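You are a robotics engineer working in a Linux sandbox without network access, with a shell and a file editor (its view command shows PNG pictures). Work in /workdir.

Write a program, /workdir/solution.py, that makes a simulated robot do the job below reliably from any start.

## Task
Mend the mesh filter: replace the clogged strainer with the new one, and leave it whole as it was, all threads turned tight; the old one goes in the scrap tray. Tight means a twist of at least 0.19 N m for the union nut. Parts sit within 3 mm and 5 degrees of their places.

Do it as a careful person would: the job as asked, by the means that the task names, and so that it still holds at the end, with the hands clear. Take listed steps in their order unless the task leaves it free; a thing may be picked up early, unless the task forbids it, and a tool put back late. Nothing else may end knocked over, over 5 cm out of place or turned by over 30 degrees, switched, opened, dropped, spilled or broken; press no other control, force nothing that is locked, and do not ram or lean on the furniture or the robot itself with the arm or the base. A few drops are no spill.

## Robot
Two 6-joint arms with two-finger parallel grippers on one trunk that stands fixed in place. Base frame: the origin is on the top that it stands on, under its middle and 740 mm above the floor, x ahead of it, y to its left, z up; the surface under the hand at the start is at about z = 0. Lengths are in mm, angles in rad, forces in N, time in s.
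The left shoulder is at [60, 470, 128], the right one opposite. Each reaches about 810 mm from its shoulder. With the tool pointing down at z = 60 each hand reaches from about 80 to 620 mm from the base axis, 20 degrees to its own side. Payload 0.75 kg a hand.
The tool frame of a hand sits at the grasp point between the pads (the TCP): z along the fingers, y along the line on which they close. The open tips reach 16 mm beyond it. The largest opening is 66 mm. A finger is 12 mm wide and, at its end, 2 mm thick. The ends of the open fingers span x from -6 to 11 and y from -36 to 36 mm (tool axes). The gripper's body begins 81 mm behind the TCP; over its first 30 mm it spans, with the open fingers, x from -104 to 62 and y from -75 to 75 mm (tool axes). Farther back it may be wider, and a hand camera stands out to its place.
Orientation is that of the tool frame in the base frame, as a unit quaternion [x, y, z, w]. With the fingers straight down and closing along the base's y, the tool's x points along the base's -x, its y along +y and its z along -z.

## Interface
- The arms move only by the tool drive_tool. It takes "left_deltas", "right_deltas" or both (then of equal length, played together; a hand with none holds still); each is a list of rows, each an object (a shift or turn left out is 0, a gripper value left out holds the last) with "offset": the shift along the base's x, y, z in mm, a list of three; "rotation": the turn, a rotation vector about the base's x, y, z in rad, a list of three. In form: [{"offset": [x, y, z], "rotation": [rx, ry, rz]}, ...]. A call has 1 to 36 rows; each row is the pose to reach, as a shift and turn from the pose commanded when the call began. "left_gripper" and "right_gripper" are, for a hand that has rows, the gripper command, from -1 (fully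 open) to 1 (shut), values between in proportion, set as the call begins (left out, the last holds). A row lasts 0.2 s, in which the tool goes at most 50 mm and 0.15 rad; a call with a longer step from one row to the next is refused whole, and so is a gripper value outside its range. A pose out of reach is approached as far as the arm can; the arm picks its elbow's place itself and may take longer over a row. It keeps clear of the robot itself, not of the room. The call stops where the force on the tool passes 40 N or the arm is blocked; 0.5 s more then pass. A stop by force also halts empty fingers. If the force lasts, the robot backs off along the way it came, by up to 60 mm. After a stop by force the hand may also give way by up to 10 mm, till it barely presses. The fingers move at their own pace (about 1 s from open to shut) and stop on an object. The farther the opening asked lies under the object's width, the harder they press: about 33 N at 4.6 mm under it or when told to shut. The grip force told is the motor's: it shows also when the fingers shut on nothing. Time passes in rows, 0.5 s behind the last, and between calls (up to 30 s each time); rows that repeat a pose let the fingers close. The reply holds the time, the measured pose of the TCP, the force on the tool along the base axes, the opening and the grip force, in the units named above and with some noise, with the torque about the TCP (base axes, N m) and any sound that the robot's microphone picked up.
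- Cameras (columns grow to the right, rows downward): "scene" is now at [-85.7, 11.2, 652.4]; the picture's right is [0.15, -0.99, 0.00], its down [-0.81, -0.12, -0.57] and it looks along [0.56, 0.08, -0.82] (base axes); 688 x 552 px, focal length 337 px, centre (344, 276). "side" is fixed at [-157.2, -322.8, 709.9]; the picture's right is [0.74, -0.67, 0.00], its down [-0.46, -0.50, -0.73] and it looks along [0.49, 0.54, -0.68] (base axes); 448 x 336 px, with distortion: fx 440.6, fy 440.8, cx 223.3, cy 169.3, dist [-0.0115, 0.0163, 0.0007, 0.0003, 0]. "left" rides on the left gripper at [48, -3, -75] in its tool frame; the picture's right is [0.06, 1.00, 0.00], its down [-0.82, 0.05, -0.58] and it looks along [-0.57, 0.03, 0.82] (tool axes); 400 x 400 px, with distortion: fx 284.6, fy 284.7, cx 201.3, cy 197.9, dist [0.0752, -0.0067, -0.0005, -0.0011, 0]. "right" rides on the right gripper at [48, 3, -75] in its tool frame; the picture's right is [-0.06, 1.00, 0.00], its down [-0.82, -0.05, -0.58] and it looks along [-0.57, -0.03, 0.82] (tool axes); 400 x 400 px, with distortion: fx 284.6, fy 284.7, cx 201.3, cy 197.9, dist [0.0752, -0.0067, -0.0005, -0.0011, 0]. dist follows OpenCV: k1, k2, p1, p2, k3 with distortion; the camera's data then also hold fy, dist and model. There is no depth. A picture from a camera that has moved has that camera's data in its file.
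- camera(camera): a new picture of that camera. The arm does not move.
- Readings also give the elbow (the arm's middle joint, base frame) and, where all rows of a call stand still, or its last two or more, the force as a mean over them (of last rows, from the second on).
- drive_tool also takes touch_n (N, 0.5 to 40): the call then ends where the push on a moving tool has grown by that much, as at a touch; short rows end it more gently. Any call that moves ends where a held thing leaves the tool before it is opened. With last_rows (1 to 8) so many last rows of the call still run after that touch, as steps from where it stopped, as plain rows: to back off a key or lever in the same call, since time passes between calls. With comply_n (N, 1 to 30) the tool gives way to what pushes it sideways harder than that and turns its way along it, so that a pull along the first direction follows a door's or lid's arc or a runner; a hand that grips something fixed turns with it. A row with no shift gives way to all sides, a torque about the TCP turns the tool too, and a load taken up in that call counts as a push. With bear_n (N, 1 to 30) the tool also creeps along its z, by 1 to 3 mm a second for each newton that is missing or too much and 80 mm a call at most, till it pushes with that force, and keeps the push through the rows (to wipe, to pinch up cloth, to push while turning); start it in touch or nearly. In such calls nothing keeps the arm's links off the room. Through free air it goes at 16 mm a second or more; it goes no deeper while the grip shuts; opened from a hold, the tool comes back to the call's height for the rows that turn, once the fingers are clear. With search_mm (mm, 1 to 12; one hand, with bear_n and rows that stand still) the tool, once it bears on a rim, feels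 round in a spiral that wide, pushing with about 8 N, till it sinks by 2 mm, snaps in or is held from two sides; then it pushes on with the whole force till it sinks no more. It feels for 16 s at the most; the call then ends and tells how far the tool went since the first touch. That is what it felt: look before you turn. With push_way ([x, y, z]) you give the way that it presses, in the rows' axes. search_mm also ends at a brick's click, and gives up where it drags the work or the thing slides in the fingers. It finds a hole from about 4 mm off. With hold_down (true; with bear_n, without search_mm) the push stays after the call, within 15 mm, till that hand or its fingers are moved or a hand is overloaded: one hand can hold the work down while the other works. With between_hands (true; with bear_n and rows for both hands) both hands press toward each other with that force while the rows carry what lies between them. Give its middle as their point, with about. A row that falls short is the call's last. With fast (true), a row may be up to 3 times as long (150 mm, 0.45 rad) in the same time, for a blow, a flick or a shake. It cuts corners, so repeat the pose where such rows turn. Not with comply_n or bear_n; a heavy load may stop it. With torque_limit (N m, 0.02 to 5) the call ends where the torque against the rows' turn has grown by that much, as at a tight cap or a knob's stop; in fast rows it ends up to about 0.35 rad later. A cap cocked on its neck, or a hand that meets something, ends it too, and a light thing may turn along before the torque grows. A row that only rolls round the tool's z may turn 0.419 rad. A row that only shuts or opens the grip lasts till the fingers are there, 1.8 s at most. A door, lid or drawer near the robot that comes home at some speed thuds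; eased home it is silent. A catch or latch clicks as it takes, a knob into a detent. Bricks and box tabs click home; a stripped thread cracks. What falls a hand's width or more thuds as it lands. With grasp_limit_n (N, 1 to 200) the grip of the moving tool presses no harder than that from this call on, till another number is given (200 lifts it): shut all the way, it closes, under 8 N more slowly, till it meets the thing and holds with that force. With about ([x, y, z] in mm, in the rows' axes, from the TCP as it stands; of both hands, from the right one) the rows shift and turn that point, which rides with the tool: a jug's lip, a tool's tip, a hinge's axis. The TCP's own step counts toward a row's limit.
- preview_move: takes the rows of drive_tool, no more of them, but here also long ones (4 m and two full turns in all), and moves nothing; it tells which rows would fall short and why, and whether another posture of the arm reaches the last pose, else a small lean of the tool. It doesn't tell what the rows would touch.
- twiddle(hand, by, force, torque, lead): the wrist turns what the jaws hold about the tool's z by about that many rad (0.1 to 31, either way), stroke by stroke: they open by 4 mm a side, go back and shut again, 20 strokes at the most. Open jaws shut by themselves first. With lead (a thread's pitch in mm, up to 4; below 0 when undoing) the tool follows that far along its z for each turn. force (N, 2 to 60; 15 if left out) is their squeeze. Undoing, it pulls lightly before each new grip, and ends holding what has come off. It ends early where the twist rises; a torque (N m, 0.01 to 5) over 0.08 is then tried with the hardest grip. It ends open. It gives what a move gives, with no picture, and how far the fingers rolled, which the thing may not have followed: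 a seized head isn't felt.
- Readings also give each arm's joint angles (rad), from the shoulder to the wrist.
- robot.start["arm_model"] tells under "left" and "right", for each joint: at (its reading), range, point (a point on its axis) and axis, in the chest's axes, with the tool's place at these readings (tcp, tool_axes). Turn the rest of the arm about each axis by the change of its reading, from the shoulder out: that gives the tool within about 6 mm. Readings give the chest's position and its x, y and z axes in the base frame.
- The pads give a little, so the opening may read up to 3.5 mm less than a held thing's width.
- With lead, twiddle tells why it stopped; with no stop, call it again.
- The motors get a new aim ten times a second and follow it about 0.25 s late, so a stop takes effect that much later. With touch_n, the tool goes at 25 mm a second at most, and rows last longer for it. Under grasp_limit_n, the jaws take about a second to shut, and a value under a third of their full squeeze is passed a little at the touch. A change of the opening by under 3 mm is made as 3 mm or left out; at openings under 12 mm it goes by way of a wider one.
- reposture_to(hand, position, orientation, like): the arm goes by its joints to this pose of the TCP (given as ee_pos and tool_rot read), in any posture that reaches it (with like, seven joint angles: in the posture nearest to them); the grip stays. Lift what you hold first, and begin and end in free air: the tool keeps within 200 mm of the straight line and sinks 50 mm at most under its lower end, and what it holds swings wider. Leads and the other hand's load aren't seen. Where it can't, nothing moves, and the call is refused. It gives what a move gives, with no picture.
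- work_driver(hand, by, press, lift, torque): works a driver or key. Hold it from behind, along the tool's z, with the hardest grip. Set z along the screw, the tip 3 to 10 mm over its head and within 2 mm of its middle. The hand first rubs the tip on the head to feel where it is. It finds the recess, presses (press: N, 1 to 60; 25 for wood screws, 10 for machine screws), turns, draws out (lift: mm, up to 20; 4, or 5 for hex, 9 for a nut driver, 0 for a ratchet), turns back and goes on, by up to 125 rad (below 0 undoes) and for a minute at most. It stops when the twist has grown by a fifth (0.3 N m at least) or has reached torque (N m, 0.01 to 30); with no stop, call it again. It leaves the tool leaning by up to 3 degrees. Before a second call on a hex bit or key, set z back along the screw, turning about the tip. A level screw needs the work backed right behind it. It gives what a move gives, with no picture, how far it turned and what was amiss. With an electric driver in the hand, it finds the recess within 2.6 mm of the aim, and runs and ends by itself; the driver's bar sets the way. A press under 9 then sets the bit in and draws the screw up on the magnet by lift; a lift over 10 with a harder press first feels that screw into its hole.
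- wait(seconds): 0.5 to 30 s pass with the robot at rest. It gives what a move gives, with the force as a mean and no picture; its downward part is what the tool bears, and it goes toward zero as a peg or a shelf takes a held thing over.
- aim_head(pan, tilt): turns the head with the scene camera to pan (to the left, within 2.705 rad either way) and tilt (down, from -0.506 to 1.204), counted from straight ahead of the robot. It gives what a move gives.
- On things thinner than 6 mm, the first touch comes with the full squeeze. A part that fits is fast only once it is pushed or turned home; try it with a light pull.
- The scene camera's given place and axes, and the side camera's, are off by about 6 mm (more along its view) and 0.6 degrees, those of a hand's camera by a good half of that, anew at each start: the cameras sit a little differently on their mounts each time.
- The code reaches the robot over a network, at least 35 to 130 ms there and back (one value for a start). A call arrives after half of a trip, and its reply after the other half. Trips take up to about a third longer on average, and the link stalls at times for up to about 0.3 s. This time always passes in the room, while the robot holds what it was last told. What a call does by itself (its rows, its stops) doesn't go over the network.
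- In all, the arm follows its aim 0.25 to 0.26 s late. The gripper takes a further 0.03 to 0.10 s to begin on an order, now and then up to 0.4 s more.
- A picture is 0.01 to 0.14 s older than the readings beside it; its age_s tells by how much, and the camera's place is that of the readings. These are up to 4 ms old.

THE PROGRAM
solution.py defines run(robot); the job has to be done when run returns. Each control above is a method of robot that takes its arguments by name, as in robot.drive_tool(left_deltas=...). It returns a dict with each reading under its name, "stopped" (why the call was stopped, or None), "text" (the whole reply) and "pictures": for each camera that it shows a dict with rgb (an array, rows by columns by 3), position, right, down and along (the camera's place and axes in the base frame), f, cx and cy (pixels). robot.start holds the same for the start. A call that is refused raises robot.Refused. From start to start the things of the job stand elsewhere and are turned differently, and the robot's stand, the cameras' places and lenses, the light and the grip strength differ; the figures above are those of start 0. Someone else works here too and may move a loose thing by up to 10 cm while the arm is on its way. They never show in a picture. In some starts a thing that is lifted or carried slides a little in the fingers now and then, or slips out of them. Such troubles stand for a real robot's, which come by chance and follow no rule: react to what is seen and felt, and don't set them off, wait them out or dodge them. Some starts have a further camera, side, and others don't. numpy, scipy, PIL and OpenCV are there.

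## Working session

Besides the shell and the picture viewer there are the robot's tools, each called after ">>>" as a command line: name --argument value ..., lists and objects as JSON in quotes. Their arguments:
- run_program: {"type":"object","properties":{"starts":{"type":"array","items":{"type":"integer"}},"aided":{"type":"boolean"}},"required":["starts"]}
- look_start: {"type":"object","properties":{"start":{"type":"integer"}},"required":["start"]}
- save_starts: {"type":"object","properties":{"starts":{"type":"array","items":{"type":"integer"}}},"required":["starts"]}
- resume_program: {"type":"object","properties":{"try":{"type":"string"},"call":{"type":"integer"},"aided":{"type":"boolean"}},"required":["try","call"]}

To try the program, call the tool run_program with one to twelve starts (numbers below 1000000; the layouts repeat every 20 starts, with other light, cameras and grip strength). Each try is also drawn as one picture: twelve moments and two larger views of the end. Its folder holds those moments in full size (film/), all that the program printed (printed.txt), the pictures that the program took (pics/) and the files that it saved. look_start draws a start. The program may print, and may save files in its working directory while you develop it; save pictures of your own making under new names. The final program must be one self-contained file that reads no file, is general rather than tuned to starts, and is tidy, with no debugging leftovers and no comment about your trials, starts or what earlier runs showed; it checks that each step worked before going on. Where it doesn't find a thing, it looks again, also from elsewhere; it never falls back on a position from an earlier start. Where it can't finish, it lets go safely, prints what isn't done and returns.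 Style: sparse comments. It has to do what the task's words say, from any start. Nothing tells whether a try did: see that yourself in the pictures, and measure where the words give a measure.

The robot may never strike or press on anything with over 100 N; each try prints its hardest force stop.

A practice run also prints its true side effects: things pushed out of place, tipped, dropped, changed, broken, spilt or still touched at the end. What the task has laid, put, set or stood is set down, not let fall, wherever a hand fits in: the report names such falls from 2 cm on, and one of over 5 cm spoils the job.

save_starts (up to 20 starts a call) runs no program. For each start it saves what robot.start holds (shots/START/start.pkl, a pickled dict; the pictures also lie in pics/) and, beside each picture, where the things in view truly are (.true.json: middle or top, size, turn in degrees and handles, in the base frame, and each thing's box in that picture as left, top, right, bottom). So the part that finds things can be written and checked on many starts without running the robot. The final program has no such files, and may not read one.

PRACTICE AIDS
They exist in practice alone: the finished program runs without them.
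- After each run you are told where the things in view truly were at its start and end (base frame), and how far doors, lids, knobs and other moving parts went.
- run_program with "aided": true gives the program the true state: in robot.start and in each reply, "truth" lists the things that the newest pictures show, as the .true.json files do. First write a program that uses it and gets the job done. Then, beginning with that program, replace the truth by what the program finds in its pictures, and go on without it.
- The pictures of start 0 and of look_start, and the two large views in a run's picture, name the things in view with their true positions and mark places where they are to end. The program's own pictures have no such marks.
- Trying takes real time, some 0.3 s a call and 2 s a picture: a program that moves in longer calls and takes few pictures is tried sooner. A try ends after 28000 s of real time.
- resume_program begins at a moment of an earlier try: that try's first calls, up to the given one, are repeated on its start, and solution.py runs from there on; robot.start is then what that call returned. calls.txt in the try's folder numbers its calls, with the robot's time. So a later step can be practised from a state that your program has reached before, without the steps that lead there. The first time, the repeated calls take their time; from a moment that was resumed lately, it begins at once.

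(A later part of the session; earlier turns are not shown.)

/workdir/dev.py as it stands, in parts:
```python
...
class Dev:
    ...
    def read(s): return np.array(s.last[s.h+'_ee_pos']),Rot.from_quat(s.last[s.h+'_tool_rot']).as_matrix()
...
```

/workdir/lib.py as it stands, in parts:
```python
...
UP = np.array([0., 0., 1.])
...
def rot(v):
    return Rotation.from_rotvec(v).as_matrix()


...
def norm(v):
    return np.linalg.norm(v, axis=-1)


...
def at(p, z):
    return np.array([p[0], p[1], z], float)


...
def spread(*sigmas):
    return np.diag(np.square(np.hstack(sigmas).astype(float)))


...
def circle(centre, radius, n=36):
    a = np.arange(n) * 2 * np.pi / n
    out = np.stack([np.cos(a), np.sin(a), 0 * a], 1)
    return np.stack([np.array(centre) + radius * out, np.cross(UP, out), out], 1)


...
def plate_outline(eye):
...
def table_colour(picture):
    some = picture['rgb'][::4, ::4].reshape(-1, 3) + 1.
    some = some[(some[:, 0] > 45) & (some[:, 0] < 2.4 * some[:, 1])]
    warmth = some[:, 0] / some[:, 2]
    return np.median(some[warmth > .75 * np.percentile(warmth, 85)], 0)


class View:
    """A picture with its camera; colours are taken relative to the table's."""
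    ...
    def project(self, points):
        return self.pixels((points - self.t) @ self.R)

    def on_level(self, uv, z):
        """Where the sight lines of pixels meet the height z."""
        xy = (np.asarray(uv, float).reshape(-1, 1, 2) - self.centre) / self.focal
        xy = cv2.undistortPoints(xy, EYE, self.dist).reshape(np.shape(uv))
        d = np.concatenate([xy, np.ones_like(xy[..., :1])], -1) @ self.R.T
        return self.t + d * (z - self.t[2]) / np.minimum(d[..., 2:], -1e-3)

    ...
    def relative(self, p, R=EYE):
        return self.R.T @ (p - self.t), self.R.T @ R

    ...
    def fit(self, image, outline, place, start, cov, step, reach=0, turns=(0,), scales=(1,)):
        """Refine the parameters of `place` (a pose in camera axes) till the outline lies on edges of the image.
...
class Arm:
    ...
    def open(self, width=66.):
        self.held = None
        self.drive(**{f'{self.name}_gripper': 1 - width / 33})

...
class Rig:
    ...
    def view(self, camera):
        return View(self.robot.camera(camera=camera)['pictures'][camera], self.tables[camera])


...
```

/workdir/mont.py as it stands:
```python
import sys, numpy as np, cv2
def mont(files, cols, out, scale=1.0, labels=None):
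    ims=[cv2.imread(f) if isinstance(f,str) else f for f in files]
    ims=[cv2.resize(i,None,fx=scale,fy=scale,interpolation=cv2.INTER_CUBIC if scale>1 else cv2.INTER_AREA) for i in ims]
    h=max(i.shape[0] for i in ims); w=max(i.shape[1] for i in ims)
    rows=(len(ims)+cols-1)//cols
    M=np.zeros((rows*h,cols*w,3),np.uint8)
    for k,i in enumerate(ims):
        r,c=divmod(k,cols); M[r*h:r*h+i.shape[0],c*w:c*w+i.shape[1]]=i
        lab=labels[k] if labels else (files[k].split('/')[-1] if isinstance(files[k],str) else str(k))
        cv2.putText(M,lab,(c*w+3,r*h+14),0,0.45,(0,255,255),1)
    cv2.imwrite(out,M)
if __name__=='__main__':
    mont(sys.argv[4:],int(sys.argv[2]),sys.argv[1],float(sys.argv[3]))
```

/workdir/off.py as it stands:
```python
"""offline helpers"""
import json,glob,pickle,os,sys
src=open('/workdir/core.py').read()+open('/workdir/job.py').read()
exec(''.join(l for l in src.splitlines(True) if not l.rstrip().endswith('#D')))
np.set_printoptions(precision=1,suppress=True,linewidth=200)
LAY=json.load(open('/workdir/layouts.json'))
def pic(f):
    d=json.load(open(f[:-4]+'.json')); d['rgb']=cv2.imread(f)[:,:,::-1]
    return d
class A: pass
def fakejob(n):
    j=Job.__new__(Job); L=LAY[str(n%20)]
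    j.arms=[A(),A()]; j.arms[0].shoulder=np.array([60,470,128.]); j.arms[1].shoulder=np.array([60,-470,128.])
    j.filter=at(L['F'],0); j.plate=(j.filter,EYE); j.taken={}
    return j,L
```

>>> run_program --starts '[313,400,401,402,405,406,407,408,410,411,417,418]' --aided true

```text
start 313: the program ran to its end; ended at 530 s after 325 calls; force stops 0; side effects: none; picture: runs/027_start313/film.png
truly, at the start (base frame, mm): new strainer middle [267.0, -240.0, 31.0], turned -95.0 degrees; swirl plug middle [230.0, -100.0, 117.0], turned -90.0 degrees; filter bowl middle [230.0, -100.0, 103.0], turned -90.0 degrees; light guard sleeve middle [230.0, -100.0, 99.0], turned -90.0 degrees; union nut middle [230.0, -100.0, 57.0], turned -90.0 degrees; sieve scrap top [270.0, 171.0, 4.0], turned -94.0 degrees; filter leaflet middle [484.0, -211.0, 133.0], turned -75.0 degrees; scrap tray middle [270.0, 171.0, 15.0], turned -94.0 degrees
truly, at the end (base frame, mm): new strainer middle [230.0, -100.0, 81.0], turned -76.0 degrees; swirl plug middle [230.0, -101.0, 117.0], turned -87.0 degrees; filter bowl middle [231.0, -100.0, 103.0], turned -92.0 degrees; light guard sleeve middle [230.0, -101.0, 99.0], turned -160.0 degrees; union nut middle [230.0, -100.0, 57.0], turned -160.0 degrees; clogged strainer middle [270.0, 172.0, 17.0], turned -145.0 degrees; sieve scrap top [270.0, 171.0, 4.0], turned -94.0 degrees; filter leaflet middle [484.0, -211.0, 133.0], turned -75.0 degrees; scrap tray middle [270.0, 171.0, 15.0], turned -94.0 degrees

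start 400: the program ran to its end; ended at 542 s after 347 calls; force stops 0; side effects: none; picture: runs/027_start400/film.png
truly, at the start (base frame, mm): new strainer middle [319.0, -149.0, 31.0], turned -41.0 degrees; swirl plug middle [330.0, 0.0, 117.0], turned -90.0 degrees; filter bowl middle [330.0, 0.0, 103.0], turned -90.0 degrees; light guard sleeve middle [330.0, 0.0, 99.0], turned -90.0 degrees; union nut middle [330.0, 0.0, 57.0], turned -90.0 degrees; sieve scrap top [289.0, 256.0, 4.0], turned -100.0 degrees; scrap tray middle [289.0, 256.0, 15.0], turned -100.0 degrees; filter leaflet middle [535.0, 89.0, 133.0], turned -89.0 degrees
truly, at the end (base frame, mm): new strainer middle [330.0, 0.0, 81.0], turned -32.0 degrees; swirl plug middle [329.0, -1.0, 117.0], turned -86.0 degrees; filter bowl middle [329.0, 0.0, 103.0], turned -178.0 degrees; light guard sleeve middle [330.0, 0.0, 99.0], turned -176.0 degrees; union nut middle [330.0, 0.0, 57.0], turned -179.0 degrees; clogged strainer middle [283.0, 252.0, 17.0], turned 47.0 degrees; sieve scrap top [289.0, 256.0, 4.0], turned -100.0 degrees; scrap tray middle [289.0, 256.0, 15.0], turned -100.0 degrees; filter leaflet middle [535.0, 89.0, 133.0], turned -89.0 degrees

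start 401: the program ran to its end; ended at 153 s after 86 calls; force stops 1, the hardest at 40 N; side effects: none; picture: runs/027_start401/film.png
truly, at the start (base frame, mm): new strainer middle [191.0, -180.0, 31.0], turned 148.0 degrees; swirl plug middle [280.0, -100.0, 117.0], turned -90.0 degrees; filter bowl middle [280.0, -100.0, 103.0], turned -90.0 degrees; light guard sleeve middle [280.0, -100.0, 99.0], turned -90.0 degrees; union nut middle [280.0, -100.0, 57.0], turned -90.0 degrees; clogged strainer middle [280.0, -100.0, 81.0], turned -90.0 degrees; sieve scrap top [256.0, 201.0, 4.0], turned -101.0 degrees; filter leaflet middle [446.0, -183.0, 133.0], turned -91.0 degrees; scrap tray middle [256.0, 201.0, 15.0], turned -101.0 degrees
truly, at the end (base frame, mm): new strainer middle [191.0, -180.0, 31.0], turned 148.0 degrees; swirl plug middle [280.0, -100.0, 117.0], turned -90.0 degrees; filter bowl middle [280.0, -100.0, 103.0], turned -90.0 degrees; light guard sleeve middle [280.0, -100.0, 99.0], turned -80.0 degrees; union nut middle [280.0, -100.0, 57.0], turned -89.0 degrees; sieve scrap top [256.0, 201.0, 4.0], turned -101.0 degrees; filter leaflet middle [446.0, -183.0, 133.0], turned -91.0 degrees; scrap tray middle [256.0, 201.0, 15.0], turned -101.0 degrees
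Trouble (find the parts): the left hand does not see the filter well.
Trouble (find the parts): the left hand does not see the filter well.
Trouble (find the parts): the left arm was stopped: stopped in row 22 (left hand): the force on the tool passed its limit at 40 N (the readings are from after the stop); the commanded pose is now the measured one.
Trouble (find the parts): the left hand does not see the filter well.
Not done: find the parts; undo the union nut; set the bowl aside; take out the clogged strainer and pull its plug; lay the clogged strainer in the tray; plug the new strainer; seat the new strainer; put the bowl back; tighten the union nut

start 402: the program ran to its end; ended at 508 s after 320 calls; force stops 0; side effects: none; picture: runs/027_start402/film.png
truly, at the start (base frame, mm): new strainer middle [261.0, -160.0, 31.0], turned 100.0 degrees; swirl plug middle [330.0, 0.0, 117.0], turned -90.0 degrees; filter bowl middle [330.0, 0.0, 103.0], turned -90.0 degrees; light guard sleeve middle [330.0, 0.0, 99.0], turned -90.0 degrees; union nut middle [330.0, 0.0, 57.0], turned -90.0 degrees; sieve scrap top [361.0, 263.0, 4.0], turned -64.0 degrees; scrap tray middle [361.0, 263.0, 15.0], turned -64.0 degrees; filter leaflet middle [605.0, -9.0, 133.0], turned -96.0 degrees
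truly, at the end (base frame, mm): new strainer middle [330.0, 0.0, 81.0], turned 104.0 degrees; swirl plug middle [329.0, -1.0, 117.0], turned -86.0 degrees; filter bowl middle [330.0, 0.0, 103.0], turned 25.0 degrees; light guard sleeve middle [330.0, 0.0, 99.0], turned -178.0 degrees; union nut middle [330.0, 0.0, 57.0], turned -179.0 degrees; clogged strainer middle [356.0, 261.0, 17.0], turned 54.0 degrees; sieve scrap top [361.0, 263.0, 4.0], turned -64.0 degrees; scrap tray middle [361.0, 263.0, 15.0], turned -64.0 degrees

start 405: the program ran to its end; ended at 477 s after 309 calls; force stops 0; side effects: none; picture: runs/027_start405/film.png
truly, at the start (base frame, mm): new strainer middle [62.0, -125.0, 31.0], turned -17.0 degrees; swirl plug middle [230.0, -100.0, 117.0], turned -90.0 degrees; filter bowl middle [230.0, -100.0, 103.0], turned -90.0 degrees; light guard sleeve middle [230.0, -100.0, 99.0], turned -90.0 degrees; union nut middle [230.0, -100.0, 57.0], turned -90.0 degrees; sieve scrap top [104.0, 156.0, 4.0], turned -58.0 degrees; filter leaflet middle [403.0, -31.0, 133.0], turned -88.0 degrees
truly, at the end (base frame, mm): new strainer middle [230.0, -100.0, 81.0], turned -42.0 degrees; swirl plug middle [230.0, -100.0, 117.0], turned -89.0 degrees; filter bowl middle [230.0, -99.0, 103.0], turned 47.0 degrees; light guard sleeve middle [230.0, -99.0, 99.0], turned -164.0 degrees; union nut middle [230.0, -100.0, 57.0], turned -165.0 degrees; clogged strainer middle [106.0, 154.0, 17.0], turned 8.0 degrees; sieve scrap top [104.0, 156.0, 4.0], turned -58.0 degrees; filter leaflet middle [403.0, -31.0, 133.0], turned -88.0 degrees; scrap tray middle [104.0, 156.0, 15.0], turned -58.0 degrees

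start 406: the program ran to its end; ended at 913 s after 638 calls; force stops 0; side effects: none; picture: runs/027_start406/film.png
truly, at the start (base frame, mm): new strainer middle [177.0, -134.0, 31.0], turned -177.0 degrees; swirl plug middle [330.0, -50.0, 117.0], turned -90.0 degrees; filter bowl middle [330.0, -50.0, 103.0], turned -90.0 degrees; light guard sleeve middle [330.0, -50.0, 99.0], turned -90.0 degrees; union nut middle [330.0, -50.0, 57.0], turned -90.0 degrees; sieve scrap top [252.0, 170.0, 4.0], turned -95.0 degrees; scrap tray middle [252.0, 170.0, 15.0], turned -95.0 degrees; filter leaflet middle [540.0, 84.0, 133.0], turned -87.0 degrees
truly, at the end (base frame, mm): new strainer middle [330.0, -50.0, 81.0], turned 169.0 degrees; swirl plug middle [330.0, -50.0, 117.0], turned -90.0 degrees; filter bowl middle [330.0, -49.0, 103.0], turned -63.0 degrees; light guard sleeve middle [330.0, -49.0, 99.0], turned -169.0 degrees; union nut middle [330.0, -50.0, 57.0], turned -42.0 degrees; clogged strainer middle [259.0, 173.0, 16.0], turned -146.0 degrees; sieve scrap top [251.0, 169.0, 4.0], turned -95.0 degrees; scrap tray middle [251.0, 169.0, 15.0], turned -95.0 degrees; filter leaflet middle [540.0, 84.0, 133.0], turned -87.0 degrees
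Trouble (undo the union nut): the union nut does not come free.
Trouble (undo the union nut): the union nut does not come free.
Trouble (undo the union nut): the union nut does not come free.

start 407: the program ran to its end; ended at 531 s after 320 calls; force stops 0; side effects: none; picture: runs/027_start407/film.png
truly, at the start (base frame, mm): new strainer middle [245.0, -249.0, 31.0], turned -36.0 degrees; swirl plug middle [230.0, 0.0, 117.0], turned -90.0 degrees; filter bowl middle [230.0, 0.0, 103.0], turned -90.0 degrees; light guard sleeve middle [230.0, 0.0, 99.0], turned -90.0 degrees; union nut middle [230.0, 0.0, 57.0], turned -90.0 degrees; clogged strainer middle [230.0, 0.0, 81.0], turned -90.0 degrees; sieve scrap top [120.0, 250.0, 4.0], turned -61.0 degrees; filter leaflet middle [442.0, -103.0, 133.0], turned -77.0 degrees; scrap tray middle [120.0, 250.0, 15.0], turned -61.0 degrees
truly, at the end (base frame, mm): new strainer middle [230.0, 0.0, 81.0], turned -15.0 degrees; swirl plug middle [229.0, -1.0, 117.0], turned -89.0 degrees; filter bowl middle [230.0, 0.0, 103.0], turned -86.0 degrees; light guard sleeve middle [230.0, 0.0, 99.0], turned -160.0 degrees; union nut middle [230.0, 0.0, 57.0], turned -161.0 degrees; clogged strainer middle [124.0, 245.0, 17.0], turned -164.0 degrees; sieve scrap top [120.0, 250.0, 4.0], turned -61.0 degrees; scrap tray middle [120.0, 250.0, 15.0], turned -61.0 degrees; filter leaflet middle [442.0, -103.0, 133.0], turned -77.0 degrees

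start 408: the program ran to its end; ended at 477 s after 312 calls; force stops 0; side effects: none; picture: runs/027_start408/film.png
truly, at the start (base frame, mm): new strainer middle [261.0, -362.0, 31.0], turned 15.0 degrees; swirl plug middle [280.0, -150.0, 117.0], turned -90.0 degrees; filter bowl middle [280.0, -150.0, 103.0], turned -90.0 degrees; light guard sleeve middle [280.0, -150.0, 99.0], turned -90.0 degrees; union nut middle [280.0, -150.0, 57.0], turned -90.0 degrees; sieve scrap top [202.0, 108.0, 4.0], turned -87.0 degrees; filter leaflet middle [523.0, -76.0, 133.0], turned -109.0 degrees
truly, at the end (base frame, mm): new strainer middle [280.0, -150.0, 81.0], turned 41.0 degrees; swirl plug middle [280.0, -151.0, 117.0], turned -91.0 degrees; filter bowl middle [280.0, -150.0, 103.0], turned -7.0 degrees; light guard sleeve middle [280.0, -150.0, 99.0], turned -172.0 degrees; union nut middle [280.0, -150.0, 57.0], turned -175.0 degrees; clogged strainer middle [204.0, 101.0, 17.0], turned 23.0 degrees; sieve scrap top [202.0, 108.0, 4.0], turned -87.0 degrees; filter leaflet middle [523.0, -76.0, 133.0], turned -109.0 degrees; scrap tray middle [202.0, 108.0, 15.0], turned -87.0 degrees

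start 410: the program ran to its end; ended at 519 s after 313 calls; force stops 0; side effects: none; picture: runs/027_start410/film.png
truly, at the start (base frame, mm): new strainer middle [405.0, -282.0, 31.0], turned 105.0 degrees; swirl plug middle [330.0, -50.0, 117.0], turned -90.0 degrees; filter bowl middle [330.0, -50.0, 103.0], turned -90.0 degrees; light guard sleeve middle [330.0, -50.0, 99.0], turned -90.0 degrees; union nut middle [330.0, -50.0, 57.0], turned -90.0 degrees; sieve scrap top [367.0, 175.0, 4.0], turned -93.0 degrees; scrap tray middle [367.0, 175.0, 15.0], turned -93.0 degrees; filter leaflet middle [584.0, -58.0, 133.0], turned -100.0 degrees
truly, at the end (base frame, mm): new strainer middle [330.0, -50.0, 81.0], turned 133.0 degrees; swirl plug middle [330.0, -50.0, 117.0], turned -90.0 degrees; filter bowl middle [330.0, -49.0, 103.0], turned -49.0 degrees; light guard sleeve middle [330.0, -50.0, 99.0], turned 163.0 degrees; union nut middle [330.0, -50.0, 57.0], turned 158.0 degrees; clogged strainer middle [367.0, 178.0, 17.0], turned -134.0 degrees; sieve scrap top [367.0, 175.0, 4.0], turned -93.0 degrees; scrap tray middle [367.0, 175.0, 15.0], turned -93.0 degrees

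start 411: the program ran to its end; ended at 533 s after 335 calls; force stops 0; side effects: none; picture: runs/027_start411/film.png
truly, at the start (base frame, mm): new strainer middle [418.0, -204.0, 31.0], turned -58.0 degrees; swirl plug middle [330.0, 50.0, 117.0], turned -90.0 degrees; filter bowl middle [330.0, 50.0, 103.0], turned -90.0 degrees; light guard sleeve middle [330.0, 50.0, 99.0], turned -90.0 degrees; union nut middle [330.0, 50.0, 57.0], turned -90.0 degrees; sieve scrap top [208.0, 317.0, 4.0], turned -123.0 degrees; scrap tray middle [208.0, 317.0, 15.0], turned -123.0 degrees; filter leaflet middle [562.0, 61.0, 133.0], turned -88.0 degrees
truly, at the end (base frame, mm): new strainer middle [330.0, 50.0, 81.0], turned -29.0 degrees; swirl plug middle [330.0, 49.0, 117.0], turned -79.0 degrees; filter bowl middle [330.0, 50.0, 103.0], turned 61.0 degrees; light guard sleeve middle [330.0, 50.0, 99.0], turned -179.0 degrees; union nut middle [330.0, 50.0, 57.0], turned 175.0 degrees; clogged strainer middle [209.0, 312.0, 17.0], turned 44.0 degrees; sieve scrap top [208.0, 317.0, 4.0], turned -123.0 degrees; scrap tray middle [208.0, 317.0, 15.0], turned -123.0 degrees; filter leaflet middle [562.0, 61.0, 133.0], turned -88.0 degrees

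start 417: the program ran to its end; ended at 500 s after 307 calls; force stops 0; side effects: none; picture: runs/027_start417/film.png
truly, at the start (base frame, mm): new strainer middle [246.0, -28.0, 31.0], turned 64.0 degrees; swirl plug middle [180.0, -100.0, 117.0], turned -90.0 degrees; filter bowl middle [180.0, -100.0, 103.0], turned -90.0 degrees; light guard sleeve middle [180.0, -100.0, 99.0], turned -90.0 degrees; union nut middle [180.0, -100.0, 57.0], turned -90.0 degrees; sieve scrap top [148.0, 149.0, 4.0], turned -81.0 degrees; filter leaflet middle [480.0, -120.0, 133.0], turned -90.0 degrees; scrap tray middle [148.0, 149.0, 15.0], turned -81.0 degrees
truly, at the end (base frame, mm): new strainer middle [181.0, -100.0, 81.0], turned 67.0 degrees; swirl plug middle [181.0, -100.0, 117.0], turned -94.0 degrees; filter bowl middle [180.0, -100.0, 103.0], turned 165.0 degrees; light guard sleeve middle [180.0, -100.0, 99.0], turned -166.0 degrees; union nut middle [180.0, -100.0, 57.0], turned -172.0 degrees; clogged strainer middle [154.0, 148.0, 17.0], turned -165.0 degrees; sieve scrap top [148.0, 149.0, 4.0], turned -81.0 degrees; filter leaflet middle [480.0, -120.0, 133.0], turned -90.0 degrees; scrap tray middle [148.0, 149.0, 15.0], turned -81.0 degrees

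start 418: the program ran to its end; ended at 523 s after 328 calls; force stops 0; side effects: none; picture: runs/027_start418/film.png
truly, at the start (base frame, mm): new strainer middle [315.0, -85.0, 31.0], turned -152.0 degrees; swirl plug middle [330.0, 50.0, 117.0], turned -90.0 degrees; filter bowl middle [330.0, 50.0, 103.0], turned -90.0 degrees; light guard sleeve middle [330.0, 50.0, 99.0], turned -90.0 degrees; union nut middle [330.0, 50.0, 57.0], turned -90.0 degrees; sieve scrap top [403.0, 301.0, 4.0], turned -91.0 degrees; scrap tray middle [403.0, 301.0, 15.0], turned -91.0 degrees; filter leaflet middle [562.0, -46.0, 133.0], turned -100.0 degrees
truly, at the end (base frame, mm): new strainer middle [330.0, 50.0, 81.0], turned -145.0 degrees; swirl plug middle [329.0, 50.0, 117.0], turned -86.0 degrees; filter bowl middle [330.0, 50.0, 103.0], turned -6.0 degrees; light guard sleeve middle [330.0, 50.0, 99.0], turned -174.0 degrees; union nut middle [330.0, 50.0, 57.0], turned -172.0 degrees; clogged strainer middle [406.0, 301.0, 17.0], turned -116.0 degrees; sieve scrap top [403.0, 302.0, 4.0], turned -91.0 degrees; scrap tray middle [403.0, 302.0, 15.0], turned -91.0 degrees
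```

```bash
cd /workdir && grep -v "^ *File\|^    \(step\|raise\|self\|~\)\|true " runs/027_start401/log.txt | cut -c1-170 | head -64; python3 mont.py v/a.png 5 0.62 $(ls runs/027_start401/pics/*_left.png | head -15)
```

```text
===== find the parts call 0 time 0.0 real 0
search filter (array([ 397.73, -239.62,    0.  ]), array([[ 1.  ,  0.02,  0.  ],
       [-0.02,  1.  ,  0.  ],
       [ 0.  ,  0.  ,  1.  ]]))
   tray [258.94 205.03   0.  ] 1.0
search tray [258.94 205.03   0.  ]
   strainer [ 196.4  -184.96    0.  ] 1.0
search new strainer [ 196.4  -184.96    0.  ]
   fingers 74 0.99
   plate 69 0.55 [ 12.03 -11.25 -22.01]
   fingers 66 0.88
   plate 29 0.22 [ 21.69  -1.47 -15.  ]
   fingers 69 0.92
   plate 67 0.45 [-6.02  7.23 -0.41]
   fingers 50 0.67
   plate 0 0.0 [0. 0. 0.]
   fingers 74 0.99
   plate 58 0.5 [  6.34   5.85 -11.82]
   fingers 73 0.97
   plate 57 0.47 [-0.71 -3.67 -6.17]
   fingers 58 0.77
   plate 19 0.15 [ 18.99  -0.22 -52.76]
   fingers 74 0.99
   plate 53 0.47 [  9.36  -8.69 -24.96]
TROUBLE Traceback (most recent call last):
<run_path>.Trouble: the left hand does not see the filter well

23 end r [ 328.6  -401.81  237.51] tilt [-0. -0.] F [ 0.9 -0.7  0.9] Tz 0.05 w 65.9
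23 end l [ 339.25 -119.52  173.05] tilt [-0. -0.] F [-7.2 15.1 -4.4] Tz -0.03 w 65.9
===== find the parts call 24 time 45.5 real 37
search filter (array([ 397.73, -239.59,    0.  ]), array([[ 1.  ,  0.02,  0.  ],
       [-0.02,  1.  ,  0.  ],
       [ 0.  ,  0.  ,  1.  ]]))
   tray [258.78 204.97   0.  ] 1.0
search tray [258.78 204.97   0.  ]
   strainer [ 196.4  -184.93    0.  ] 1.0
search new strainer [ 196.4  -184.93    0.  ]
   fingers 75 1.0
   plate 57 0.5 [ -0.79  -3.79 -16.38]
   fingers 62 0.83
   plate 49 0.42 [ 7.24 27.37 -1.68]
   fingers 66 0.88
   plate 100 0.7 [11.82 28.15 -7.94]
   fingers 55 0.73
   plate 44 0.52 [-15.02  -4.91   5.97]
   fingers 74 0.99
   plate 42 0.49 [ 5.89 -0.8   6.88]
   fingers 69 0.92
   plate 54 0.59 [ 2.63 -0.66  1.13]
   fingers 55 0.73
   plate 25 0.2 [7.45 0.11 0.09]
   fingers 74 0.99
   plate 44 0.49 [ 6.85 -0.13  7.94]
TROUBLE Traceback (most recent call last):
<run_path>.Trouble: the left hand does not see the filter well

46 end r [ 329.22 -400.49  234.86] tilt [-0.01 -0.  ] F [-0.9 -1.1 -0.2] Tz 0.01 w 65.9
46 end l [ 338.69 -110.57  162.8 ] tilt [-0.  0.] F [-6.8 16.4 -4.9] Tz -0.01 w 65.9
===== find the parts call 47 time 85.4 real 69
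search filter (array([ 397.74, -239.7 ,    0.  ]), array([[ 1.  ,  0.02,  0.  ],
       [-0.02,  1.  ,  0.  ],
       [ 0.  ,  0.  ,  1.  ]]))
   tray [258.87 205.03   0.  ] 1.0
search tray [258.87 205.03   0.  ]
```

View /workdir/v/a.png

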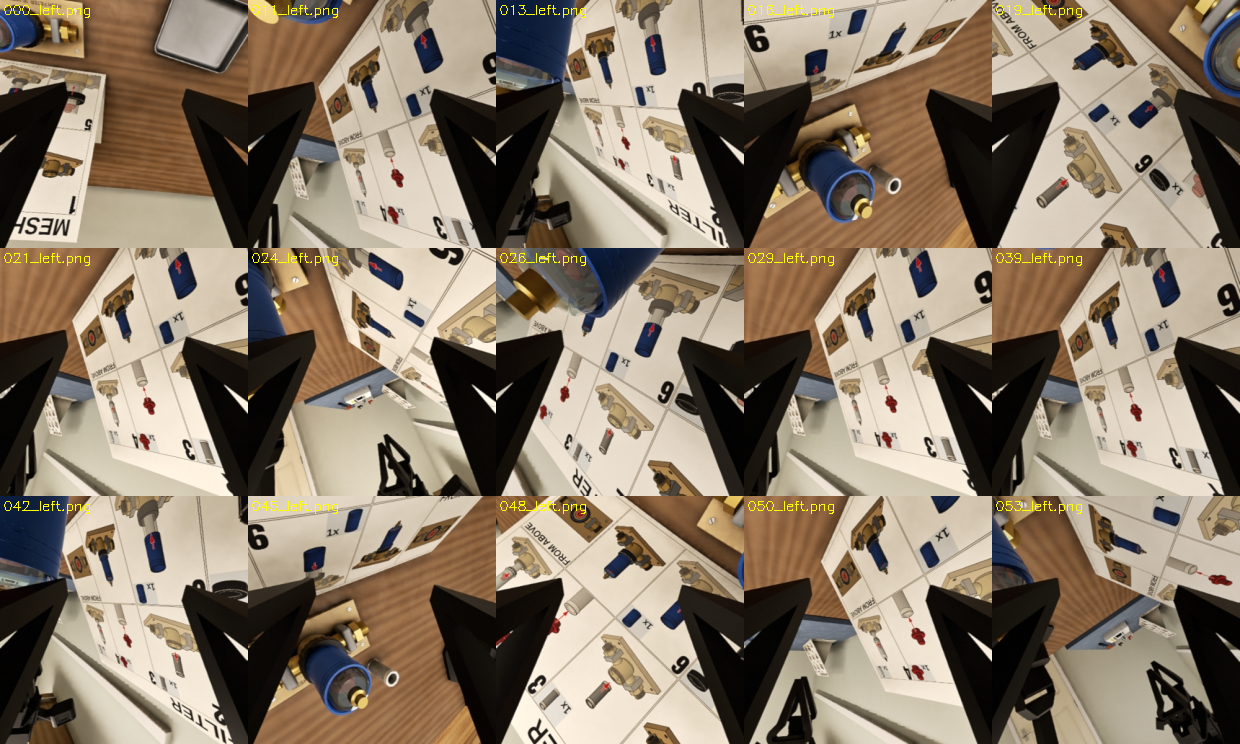

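```bash
cd /workdir && cat > t16.py <<'EOF'
exec(open('off.py').read())
r='runs/027_start401'
fs=sorted(glob.glob(f'{r}/pics/*_scene.png')); P=pic(fs[1]); view=View(P,table_colour(pic(fs[0])))
im=P['rgb'][:,:,::-1].copy(); S=3; im=cv2.resize(im,None,fx=S,fy=S,interpolation=cv2.INTER_CUBIC)
_, _, stats, centres = cv2.connectedComponentsWithStats((view.blue > .1).astype(np.uint8))
for k in 1 + np.argsort(-stats[1:, 4])[:8]:
    p = view.on_level(centres[k], 85)[:2]; best=(0,)
    for yaw in np.arange(12) * np.pi / 12 if stats[k, 4] > 40 and norm(p) < 700 else ():
        x, _, hits, share = view.fit(view.light, plate_outline, lambda x: view.relative(at(x, 0), rot(x[2] * UP)), [*p, yaw], spread(15, 15, .3), .16, 6, (-.1, 0, .1))
        if hits*share>best[0]: best=(hits*share,hits,share,x)
    print(k,stats[k],p,best)
    if len(best)>1:
        x=best[3]; R=rot(x[2]*UP); rows=plate_outline((view.t-at(x,0))@R)
        for u in view.project(rows[:,0]@R.T+at(x,0)): cv2.circle(im,tuple(int(a*S+1) for a in u),1,(0,255,0),-1)
cv2.imwrite('v/a.png',im[150:950,700:1800])
EOF
python3 t16.py
```

```text
5 [436 237  34  37 567] [ 283.6 -100.1] (np.float64(53.981308411214954), 76, np.float64(0.7102803738317757), array([285.7, -98.9,   0. ]))
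4 [513 226  11  13  97] [ 392.2 -232.2] (np.float64(66.03571428571429), 86, np.float64(0.7678571428571429), array([ 397.7, -239.6,   -0. ]))
3 [466 214  10  12  70] [ 401.8 -131.5] (np.float64(24.30841121495327), 51, np.float64(0.4766355140186916), array([ 399.3, -138.3,   -0. ]))
2 [492 203   6   9  38] [ 450.7 -179.3] (0,)
1 [  0 162   3   7  15] [250.2 994.6] (0,)
```

View /workdir/v/a.png

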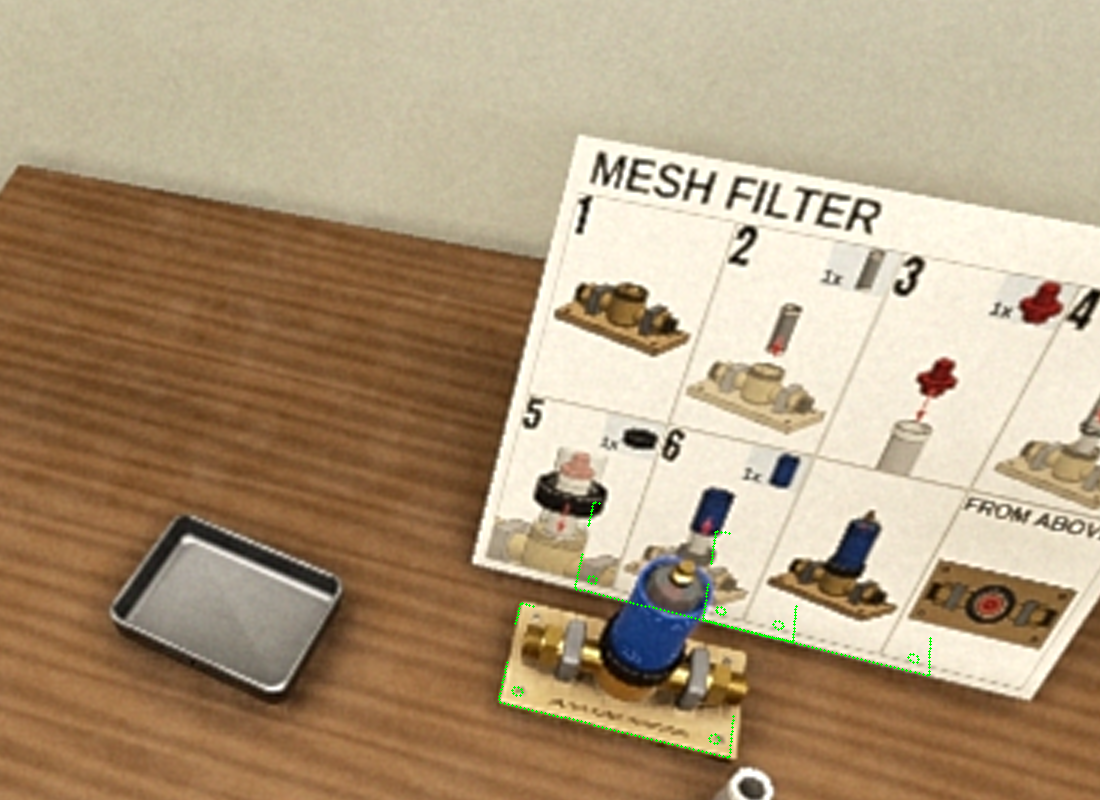

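```bash
cd /workdir && sed -n '/===== undo/,/===== set the/p' runs/027_start406/log.txt | grep -v "^ *File\|^    \(step\|raise\|self\|~\)\|true \(new\|swirl\|clog\|sieve\|filter leaf\|scrap\)" | sed 's/tilt \[[^]]*\] //' | cut -c1-130 | head -75; echo ...; sed -n '/===== tighten/,$p' runs/027_start406/log.txt | sed 's/tilt \[[^]]*\] //' | cut -c1-130 | tail -42
```

```text
===== undo the union nut call 28 time 58.5 real 35
   plate 67 0.97 [0.09 0.26 1.14]
39 press 6 r [331.57 -55.74  80.73] F [ 2.4  3.7 13.1] Tz -0.02 w 66.0
40 press 8 r [332.05 -55.69  80.71] F [ 2.1  2.5 15.8] Tz 0.01 w 66.0
41 press 10 r [331.96 -55.88  80.65] F [ 0.6  1.  14.9] Tz 0.0 w 66.0
42 nut r [329.57 -56.68  80.76] F [-1.5 -1.5 18. ] Tz -0.02 w 44.3
44 press 6 r [329.43 -55.59  80.73] F [-2.3 -2.6 14.8] Tz 0.07 w 66.0
45 press 8 r [329.43 -55.59  80.73] F [-5.6 -7.5 12.9] Tz 0.0 w 66.0
46 press 10 r [329.42 -55.37  80.84] F [-0.5 -0.4 18.9] Tz -0.04 w 66.0
47 nut r [328.92 -55.88  80.77] F [-0.8  1.  19.1] Tz -0.01 w 44.3
49 press 6 r [329.32 -55.37  80.88] F [-4.1 -3.7 11.4] Tz 0.03 w 66.0
50 press 8 r [329.33 -55.47  80.88] F [-2.1 -4.4 12.2] Tz -0.03 w 66.0
51 press 10 r [329.41 -55.36  80.83] F [ 2.   4.4 17.5] Tz -0.07 w 66.0
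52 nut r [328.63 -55.99  80.69] F [-2.9 -4.1 15.8] Tz 0.06 w 44.3
54 press 6 r [333.49 -54.94  80.84] F [ 0.5 -0.4  8.5] Tz -0.1 w 65.3
55 press 8 r [333.5  -54.83  80.81] F [-1.3 -1.7  9.6] Tz -0.11 w 65.3
56 press 10 r [333.6  -54.81  80.82] F [ 4.6  6.2 16. ] Tz -0.06 w 65.4
57 nut r [329.58 -56.57  80.53] F [ -7.7 -10.3  15. ] Tz -0.04 w 44.3
59 press 6 r [329.03 -55.66  80.75] F [ 0.2 -0.3 13.3] Tz 0.02 w 66.0
60 press 8 r [329.27 -55.06  80.85] F [ 2.6  3.4 16.8] Tz 0.03 w 66.0
61 press 10 r [328.94 -55.97  80.54] F [-4.3 -4.6 13.9] Tz 0.0 w 66.0
62 nut r [328.94 -55.87  80.64] F [-3.2 -1.5 16.7] Tz -0.01 w 44.3
64 press 6 r [328.49 -55.08  80.76] F [-2.2 -1.7 13. ] Tz 0.0 w 66.0
65 press 8 r [328.94 -54.47  80.53] F [-0.7  1.6 17. ] Tz -0.03 w 66.0
66 press 10 r [328.93 -54.37  80.64] F [-4.  -3.7 17.8] Tz -0.01 w 66.0
67 nut r [328.47 -54.9   80.75] F [-8.4 -9.3 16.6] Tz -0.05 w 44.3
69 press 6 r [328.97 -54.79  80.77] F [ 0.5  2.3 15.6] Tz 0.01 w 66.0
70 press 8 r [328.89 -55.09  80.76] F [-6.1 -7.8 12. ] Tz -0.06 w 66.0
71 press 10 r [329.07 -54.77  80.71] F [ 1.9  3.3 18.9] Tz -0.06 w 66.0
72 nut r [328.39 -55.38  80.91] F [ 1.9  4.3 18.8] Tz 0.08 w 44.1
74 press 6 r [333.22 -53.73  81.08] F [3.4 3.9 9.5] Tz -0.15 w 64.9
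75 press 8 r [333.23 -53.72  81.08] F [ 4.3  6.7 12.4] Tz -0.16 w 65.0
76 press 10 r [333.33 -53.76  81.06] F [ 1.   2.5 12.6] Tz -0.15 w 65.0
77 nut r [329.27 -56.4   80.72] F [-5.6 -5.5 15.9] Tz -0.06 w 44.1
79 press 6 r [329.37 -56.49  80.72] F [-2.5 -1.2 13.1] Tz 0.04 w 66.0
80 press 8 r [329.64 -55.97  80.7 ] F [ 1.3  2.6 16.2] Tz 0.02 w 66.0
81 press 10 r [329.73 -55.98  80.72] F [ 2.   1.4 18. ] Tz -0.05 w 66.0
82 nut r [329.37 -56.69  80.69] F [-1.2  0.  18.1] Tz 0.05 w 44.1
84 press 6 r [333.73 -55.33  80.83] F [-1.6 -2.8  8.4] Tz -0.1 w 65.3
85 press 8 r [333.72 -55.26  80.83] F [ 0.8  0.2 12.5] Tz -0.09 w 65.3
86 press 10 r [333.72 -55.26  80.83] F [ 1.6  3.1 14.5] Tz -0.08 w 65.4
87 nut r [329.49 -56.81  80.86] F [-4.7 -6.2 17.1] Tz -0.03 w 44.1
TROUBLE Traceback (most recent call last):
<run_path>.Trouble: the union nut does not come free

91 end r [330.26 -54.76 184.38] F [ 8.2 13.1  4.2] Tz 0.03 w 66.0
91 end l [325.34 402.05 243.88] F [ 1.1 -0.1 -0.7] Tz 0.03 w 66.0
      true filter bowl [331.0, -49.0, 103.0] yaw -90.0 tilt 0 [50.0, 156.0]
      true light guard sleeve [331.0, -49.0, 99.0] yaw -93.0 tilt 0 [66.0, 132.0]
      true union nut [330.0, -50.0, 57.0] yaw -90.0 tilt 0 [48.0, 66.0]
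===== undo the union nut call 92 time 138.0 real 150
   plate 64 0.96 [-0.14  0.11  0.4 ]
103 press 6 r [330.95 -56.83  80.8 ] F [4.1 6.1 9.2] Tz 0.02 w 66.0
104 press 8 r [331.14 -56.51  80.82] F [-3.7 -5.7 11.8] Tz -0.02 w 66.0
105 press 10 r [331.14 -56.51  80.72] F [ 0.1  1.  15.7] Tz -0.01 w 66.0
106 nut r [329.46 -56.86  81.17] F [-1.3 -1.2 16.8] Tz 0.0 w 44.5
108 press 6 r [329.74 -56.66  81.17] F [-4.9 -6.6  9.6] Tz -0.04 w 66.0
109 press 8 r [329.75 -56.75  81.09] F [-6.9 -9.  11.6] Tz 0.01 w 66.0
110 press 10 r [329.93 -56.44  81.1 ] F [ 1.4  1.7 16.7] Tz -0.02 w 66.0
111 nut r [329.24 -56.78  81.2 ] F [-5.6 -7.6 13.8] Tz 0.05 w 44.5
113 press 6 r [333.16 -56.35  81.18] F [2.9 2.  9. ] Tz -0.09 w 65.4
114 press 8 r [333.25 -56.35  81.19] F [ 7.4  8.2 15.3] Tz -0.04 w 65.7
115 press 10 r [333.14 -56.34  81.19] F [-0.1 -2.5 13.1] Tz -0.05 w 65.4
116 nut r [330.11 -57.76  80.96] F [-1.2 -1.1 18. ] Tz 0.01 w 44.5
118 press 6 r [329.63 -56.45  81.22] F [ 2.6  3.  13.4] Tz 0.05 w 66.0
119 press 8 r [329.54 -56.54  81.23] F [-2.  -2.6 13.3] Tz 0.0 w 66.0
120 press 10 r [329.89 -56.04  81.27] F [ 2.3  3.4 17.9] Tz -0.02 w 66.0
121 nut r [328.92 -56.57  81.22] F [-0.6  0.4 18.3] Tz 0.11 w 44.3
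123 press 6 r [334.79 -55.45  81.51] F [2.4 2.4 7.4] Tz -0.1 w 65.0
124 press 8 r [334.79 -55.36  81.39] F [ 0.5 -1.1  9.9] Tz -0.15 w 65.1
125 press 10 r [334.78 -55.27  81.39] F [ 3.6  5.2 15.4] Tz -0.08 w 65.3
126 nut r [330.02 -57.55  80.94] F [-4.1 -6.4 15.1] Tz -0.04 w 44.5
128 press 6 r [328.93 -56.69  80.94] F [-6.  -8.4  9. ] Tz 0.03 w 66.0
129 press 8 r [329.3  -56.06  81.08] F [ 0.3  1.1 15.1] Tz 0.05 w 66.0
130 press 10 r [329.3  -56.05  81.1 ] F [-6.1 -8.5 13.6] Tz -0.06 w 66.0
...
585 turned r [332.65 -61.9   77.46] F [-0.4 -0.5  3.1] Tz -0.1 w 56.8
588 press 6 r [333.08 -61.25  80.32] F [-0.5 -2.8  7.2] Tz 0.04 w 66.0
589 press 8 r [332.87 -61.08  80.39] F [ -8.4 -12.3   4.2] Tz 0.05 w 66.0
590 press 10 r [332.87 -61.08  80.39] F [ -4.6 -10.4   6.3] Tz 0.04 w 66.0
591 nut r [327.12 -56.96  80.44] F [-5.4 -6.2  7.7] Tz -0.17 w 49.1
594 press 6 r [330.51 -57.79  81.49] F [-2.6 -2.5  1.3] Tz -0.01 w 66.0
595 press 8 r [330.97 -57.48  80.53] F [0.9 0.7 3.2] Tz -0.02 w 66.0
596 press 10 r [331.07 -57.81  78.18] F [-1.3 -1.   2.3] Tz -0.03 w 66.0
597 nut r [330.69 -60.32  77.43] F [-2.8 -2.4  6.7] Tz 0.1 w 57.5
   # 598 drive_tool stopped in row 3 (right hand): the torque grew by the amount asked; the commanded pose is now the measured one
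598 turned r [331.6  -60.66  77.3 ] F [1.1 0.4 1.2] Tz -0.05 w 56.6
601 press 6 r [332.73 -62.04  80.34] F [ -5.8 -10.2   1.4] Tz 0.03 w 66.0
602 press 8 r [332.64 -61.82  80.33] F [-1.7 -4.5  5.5] Tz 0.0 w 66.0
603 press 10 r [332.63 -61.72  80.33] F [-2.2 -3.9  7.9] Tz 0.02 w 66.0
604 nut r [326.76 -57.57  80.6 ] F [-7.2 -7.9  8.1] Tz -0.07 w 48.9
607 press 6 r [331.3  -57.65  80.72] F [2.5 3.7 2.9] Tz 0.03 w 65.9
608 press 8 r [331.39 -57.65  80.52] F [1.  2.3 3.7] Tz 0.01 w 65.9
609 press 10 r [331.32 -59.09  77.92] F [-5.5 -5.8  1.9] Tz -0.02 w 65.9
610 nut r [331.01 -60.59  77.87] F [ -8.5 -11.5   2.6] Tz -0.01 w 56.7
   # 611 drive_tool stopped in row 3 (right hand): the torque grew by the amount asked; the commanded pose is now the measured one
611 turned r [331.42 -60.86  77.9 ] F [1.7 2.1 1.8] Tz -0.04 w 56.0
614 press 6 r [332.26 -60.2   81.14] F [ -7.6 -11.2  -0.6] Tz 0.03 w 66.0
615 press 8 r [332.26 -60.2   81.04] F [-5.8 -8.1  3.3] Tz 0.01 w 66.0
616 press 10 r [332.35 -60.1   81.05] F [-1.2 -0.4  8.6] Tz 0.03 w 66.0
617 nut r [331.05 -58.26  81.62] F [-5.6 -8.3  4.5] Tz -0.04 w 44.3
620 press 6 r [330.34 -54.5   81.77] F [2.8 6.4 3.9] Tz 0.0 w 65.8
621 press 8 r [330.23 -54.93  81.93] F [-1.6  0.2  3.2] Tz 0.01 w 65.4
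622 press 10 r [332.14 -58.53  79.61] F [0.1 0.2 2.8] Tz -0.02 w 66.0
623 nut r [333.34 -60.91  78.51] F [-1.7 -3.2  5.8] Tz 0.02 w 56.2
   # 624 drive_tool stopped in row 14 (right hand): the torque grew by the amount asked; the commanded pose is now the measured on
624 turned r [329.6  -63.06  77.83] F [1.3 1.8 0.4] Tz -0.21 w 56.0
627 press 6 r [331.45 -61.99  77.81] F [-2.2 -5.   9.1] Tz -0.01 w 66.0
628 nut r [329.62 -61.01  77.82] F [-6.6 -9.1  6.4] Tz 0.06 w 56.0
   twist 0.36 -0.03 56.0
   twist 0.57 0.0 56.2
turned 23.7
   plate 34 0.92 [ 0.41 -0.36 -0.18]
   outline bowl [329.72 -58.44  48.65] moved [-1.14 -0.94 -1.35] 36 0.59
      true filter bowl [330.0, -49.0, 103.0] yaw -63.0 tilt 0 [50.0, 156.0]
      true light guard sleeve [330.0, -49.0, 99.0] yaw -169.0 tilt 0 [66.0, 132.0]
      true union nut [330.0, -50.0, 57.0] yaw -42.0 tilt 0 [48.0, 66.0]
===== end call 638 time 913.4 real 1264
```

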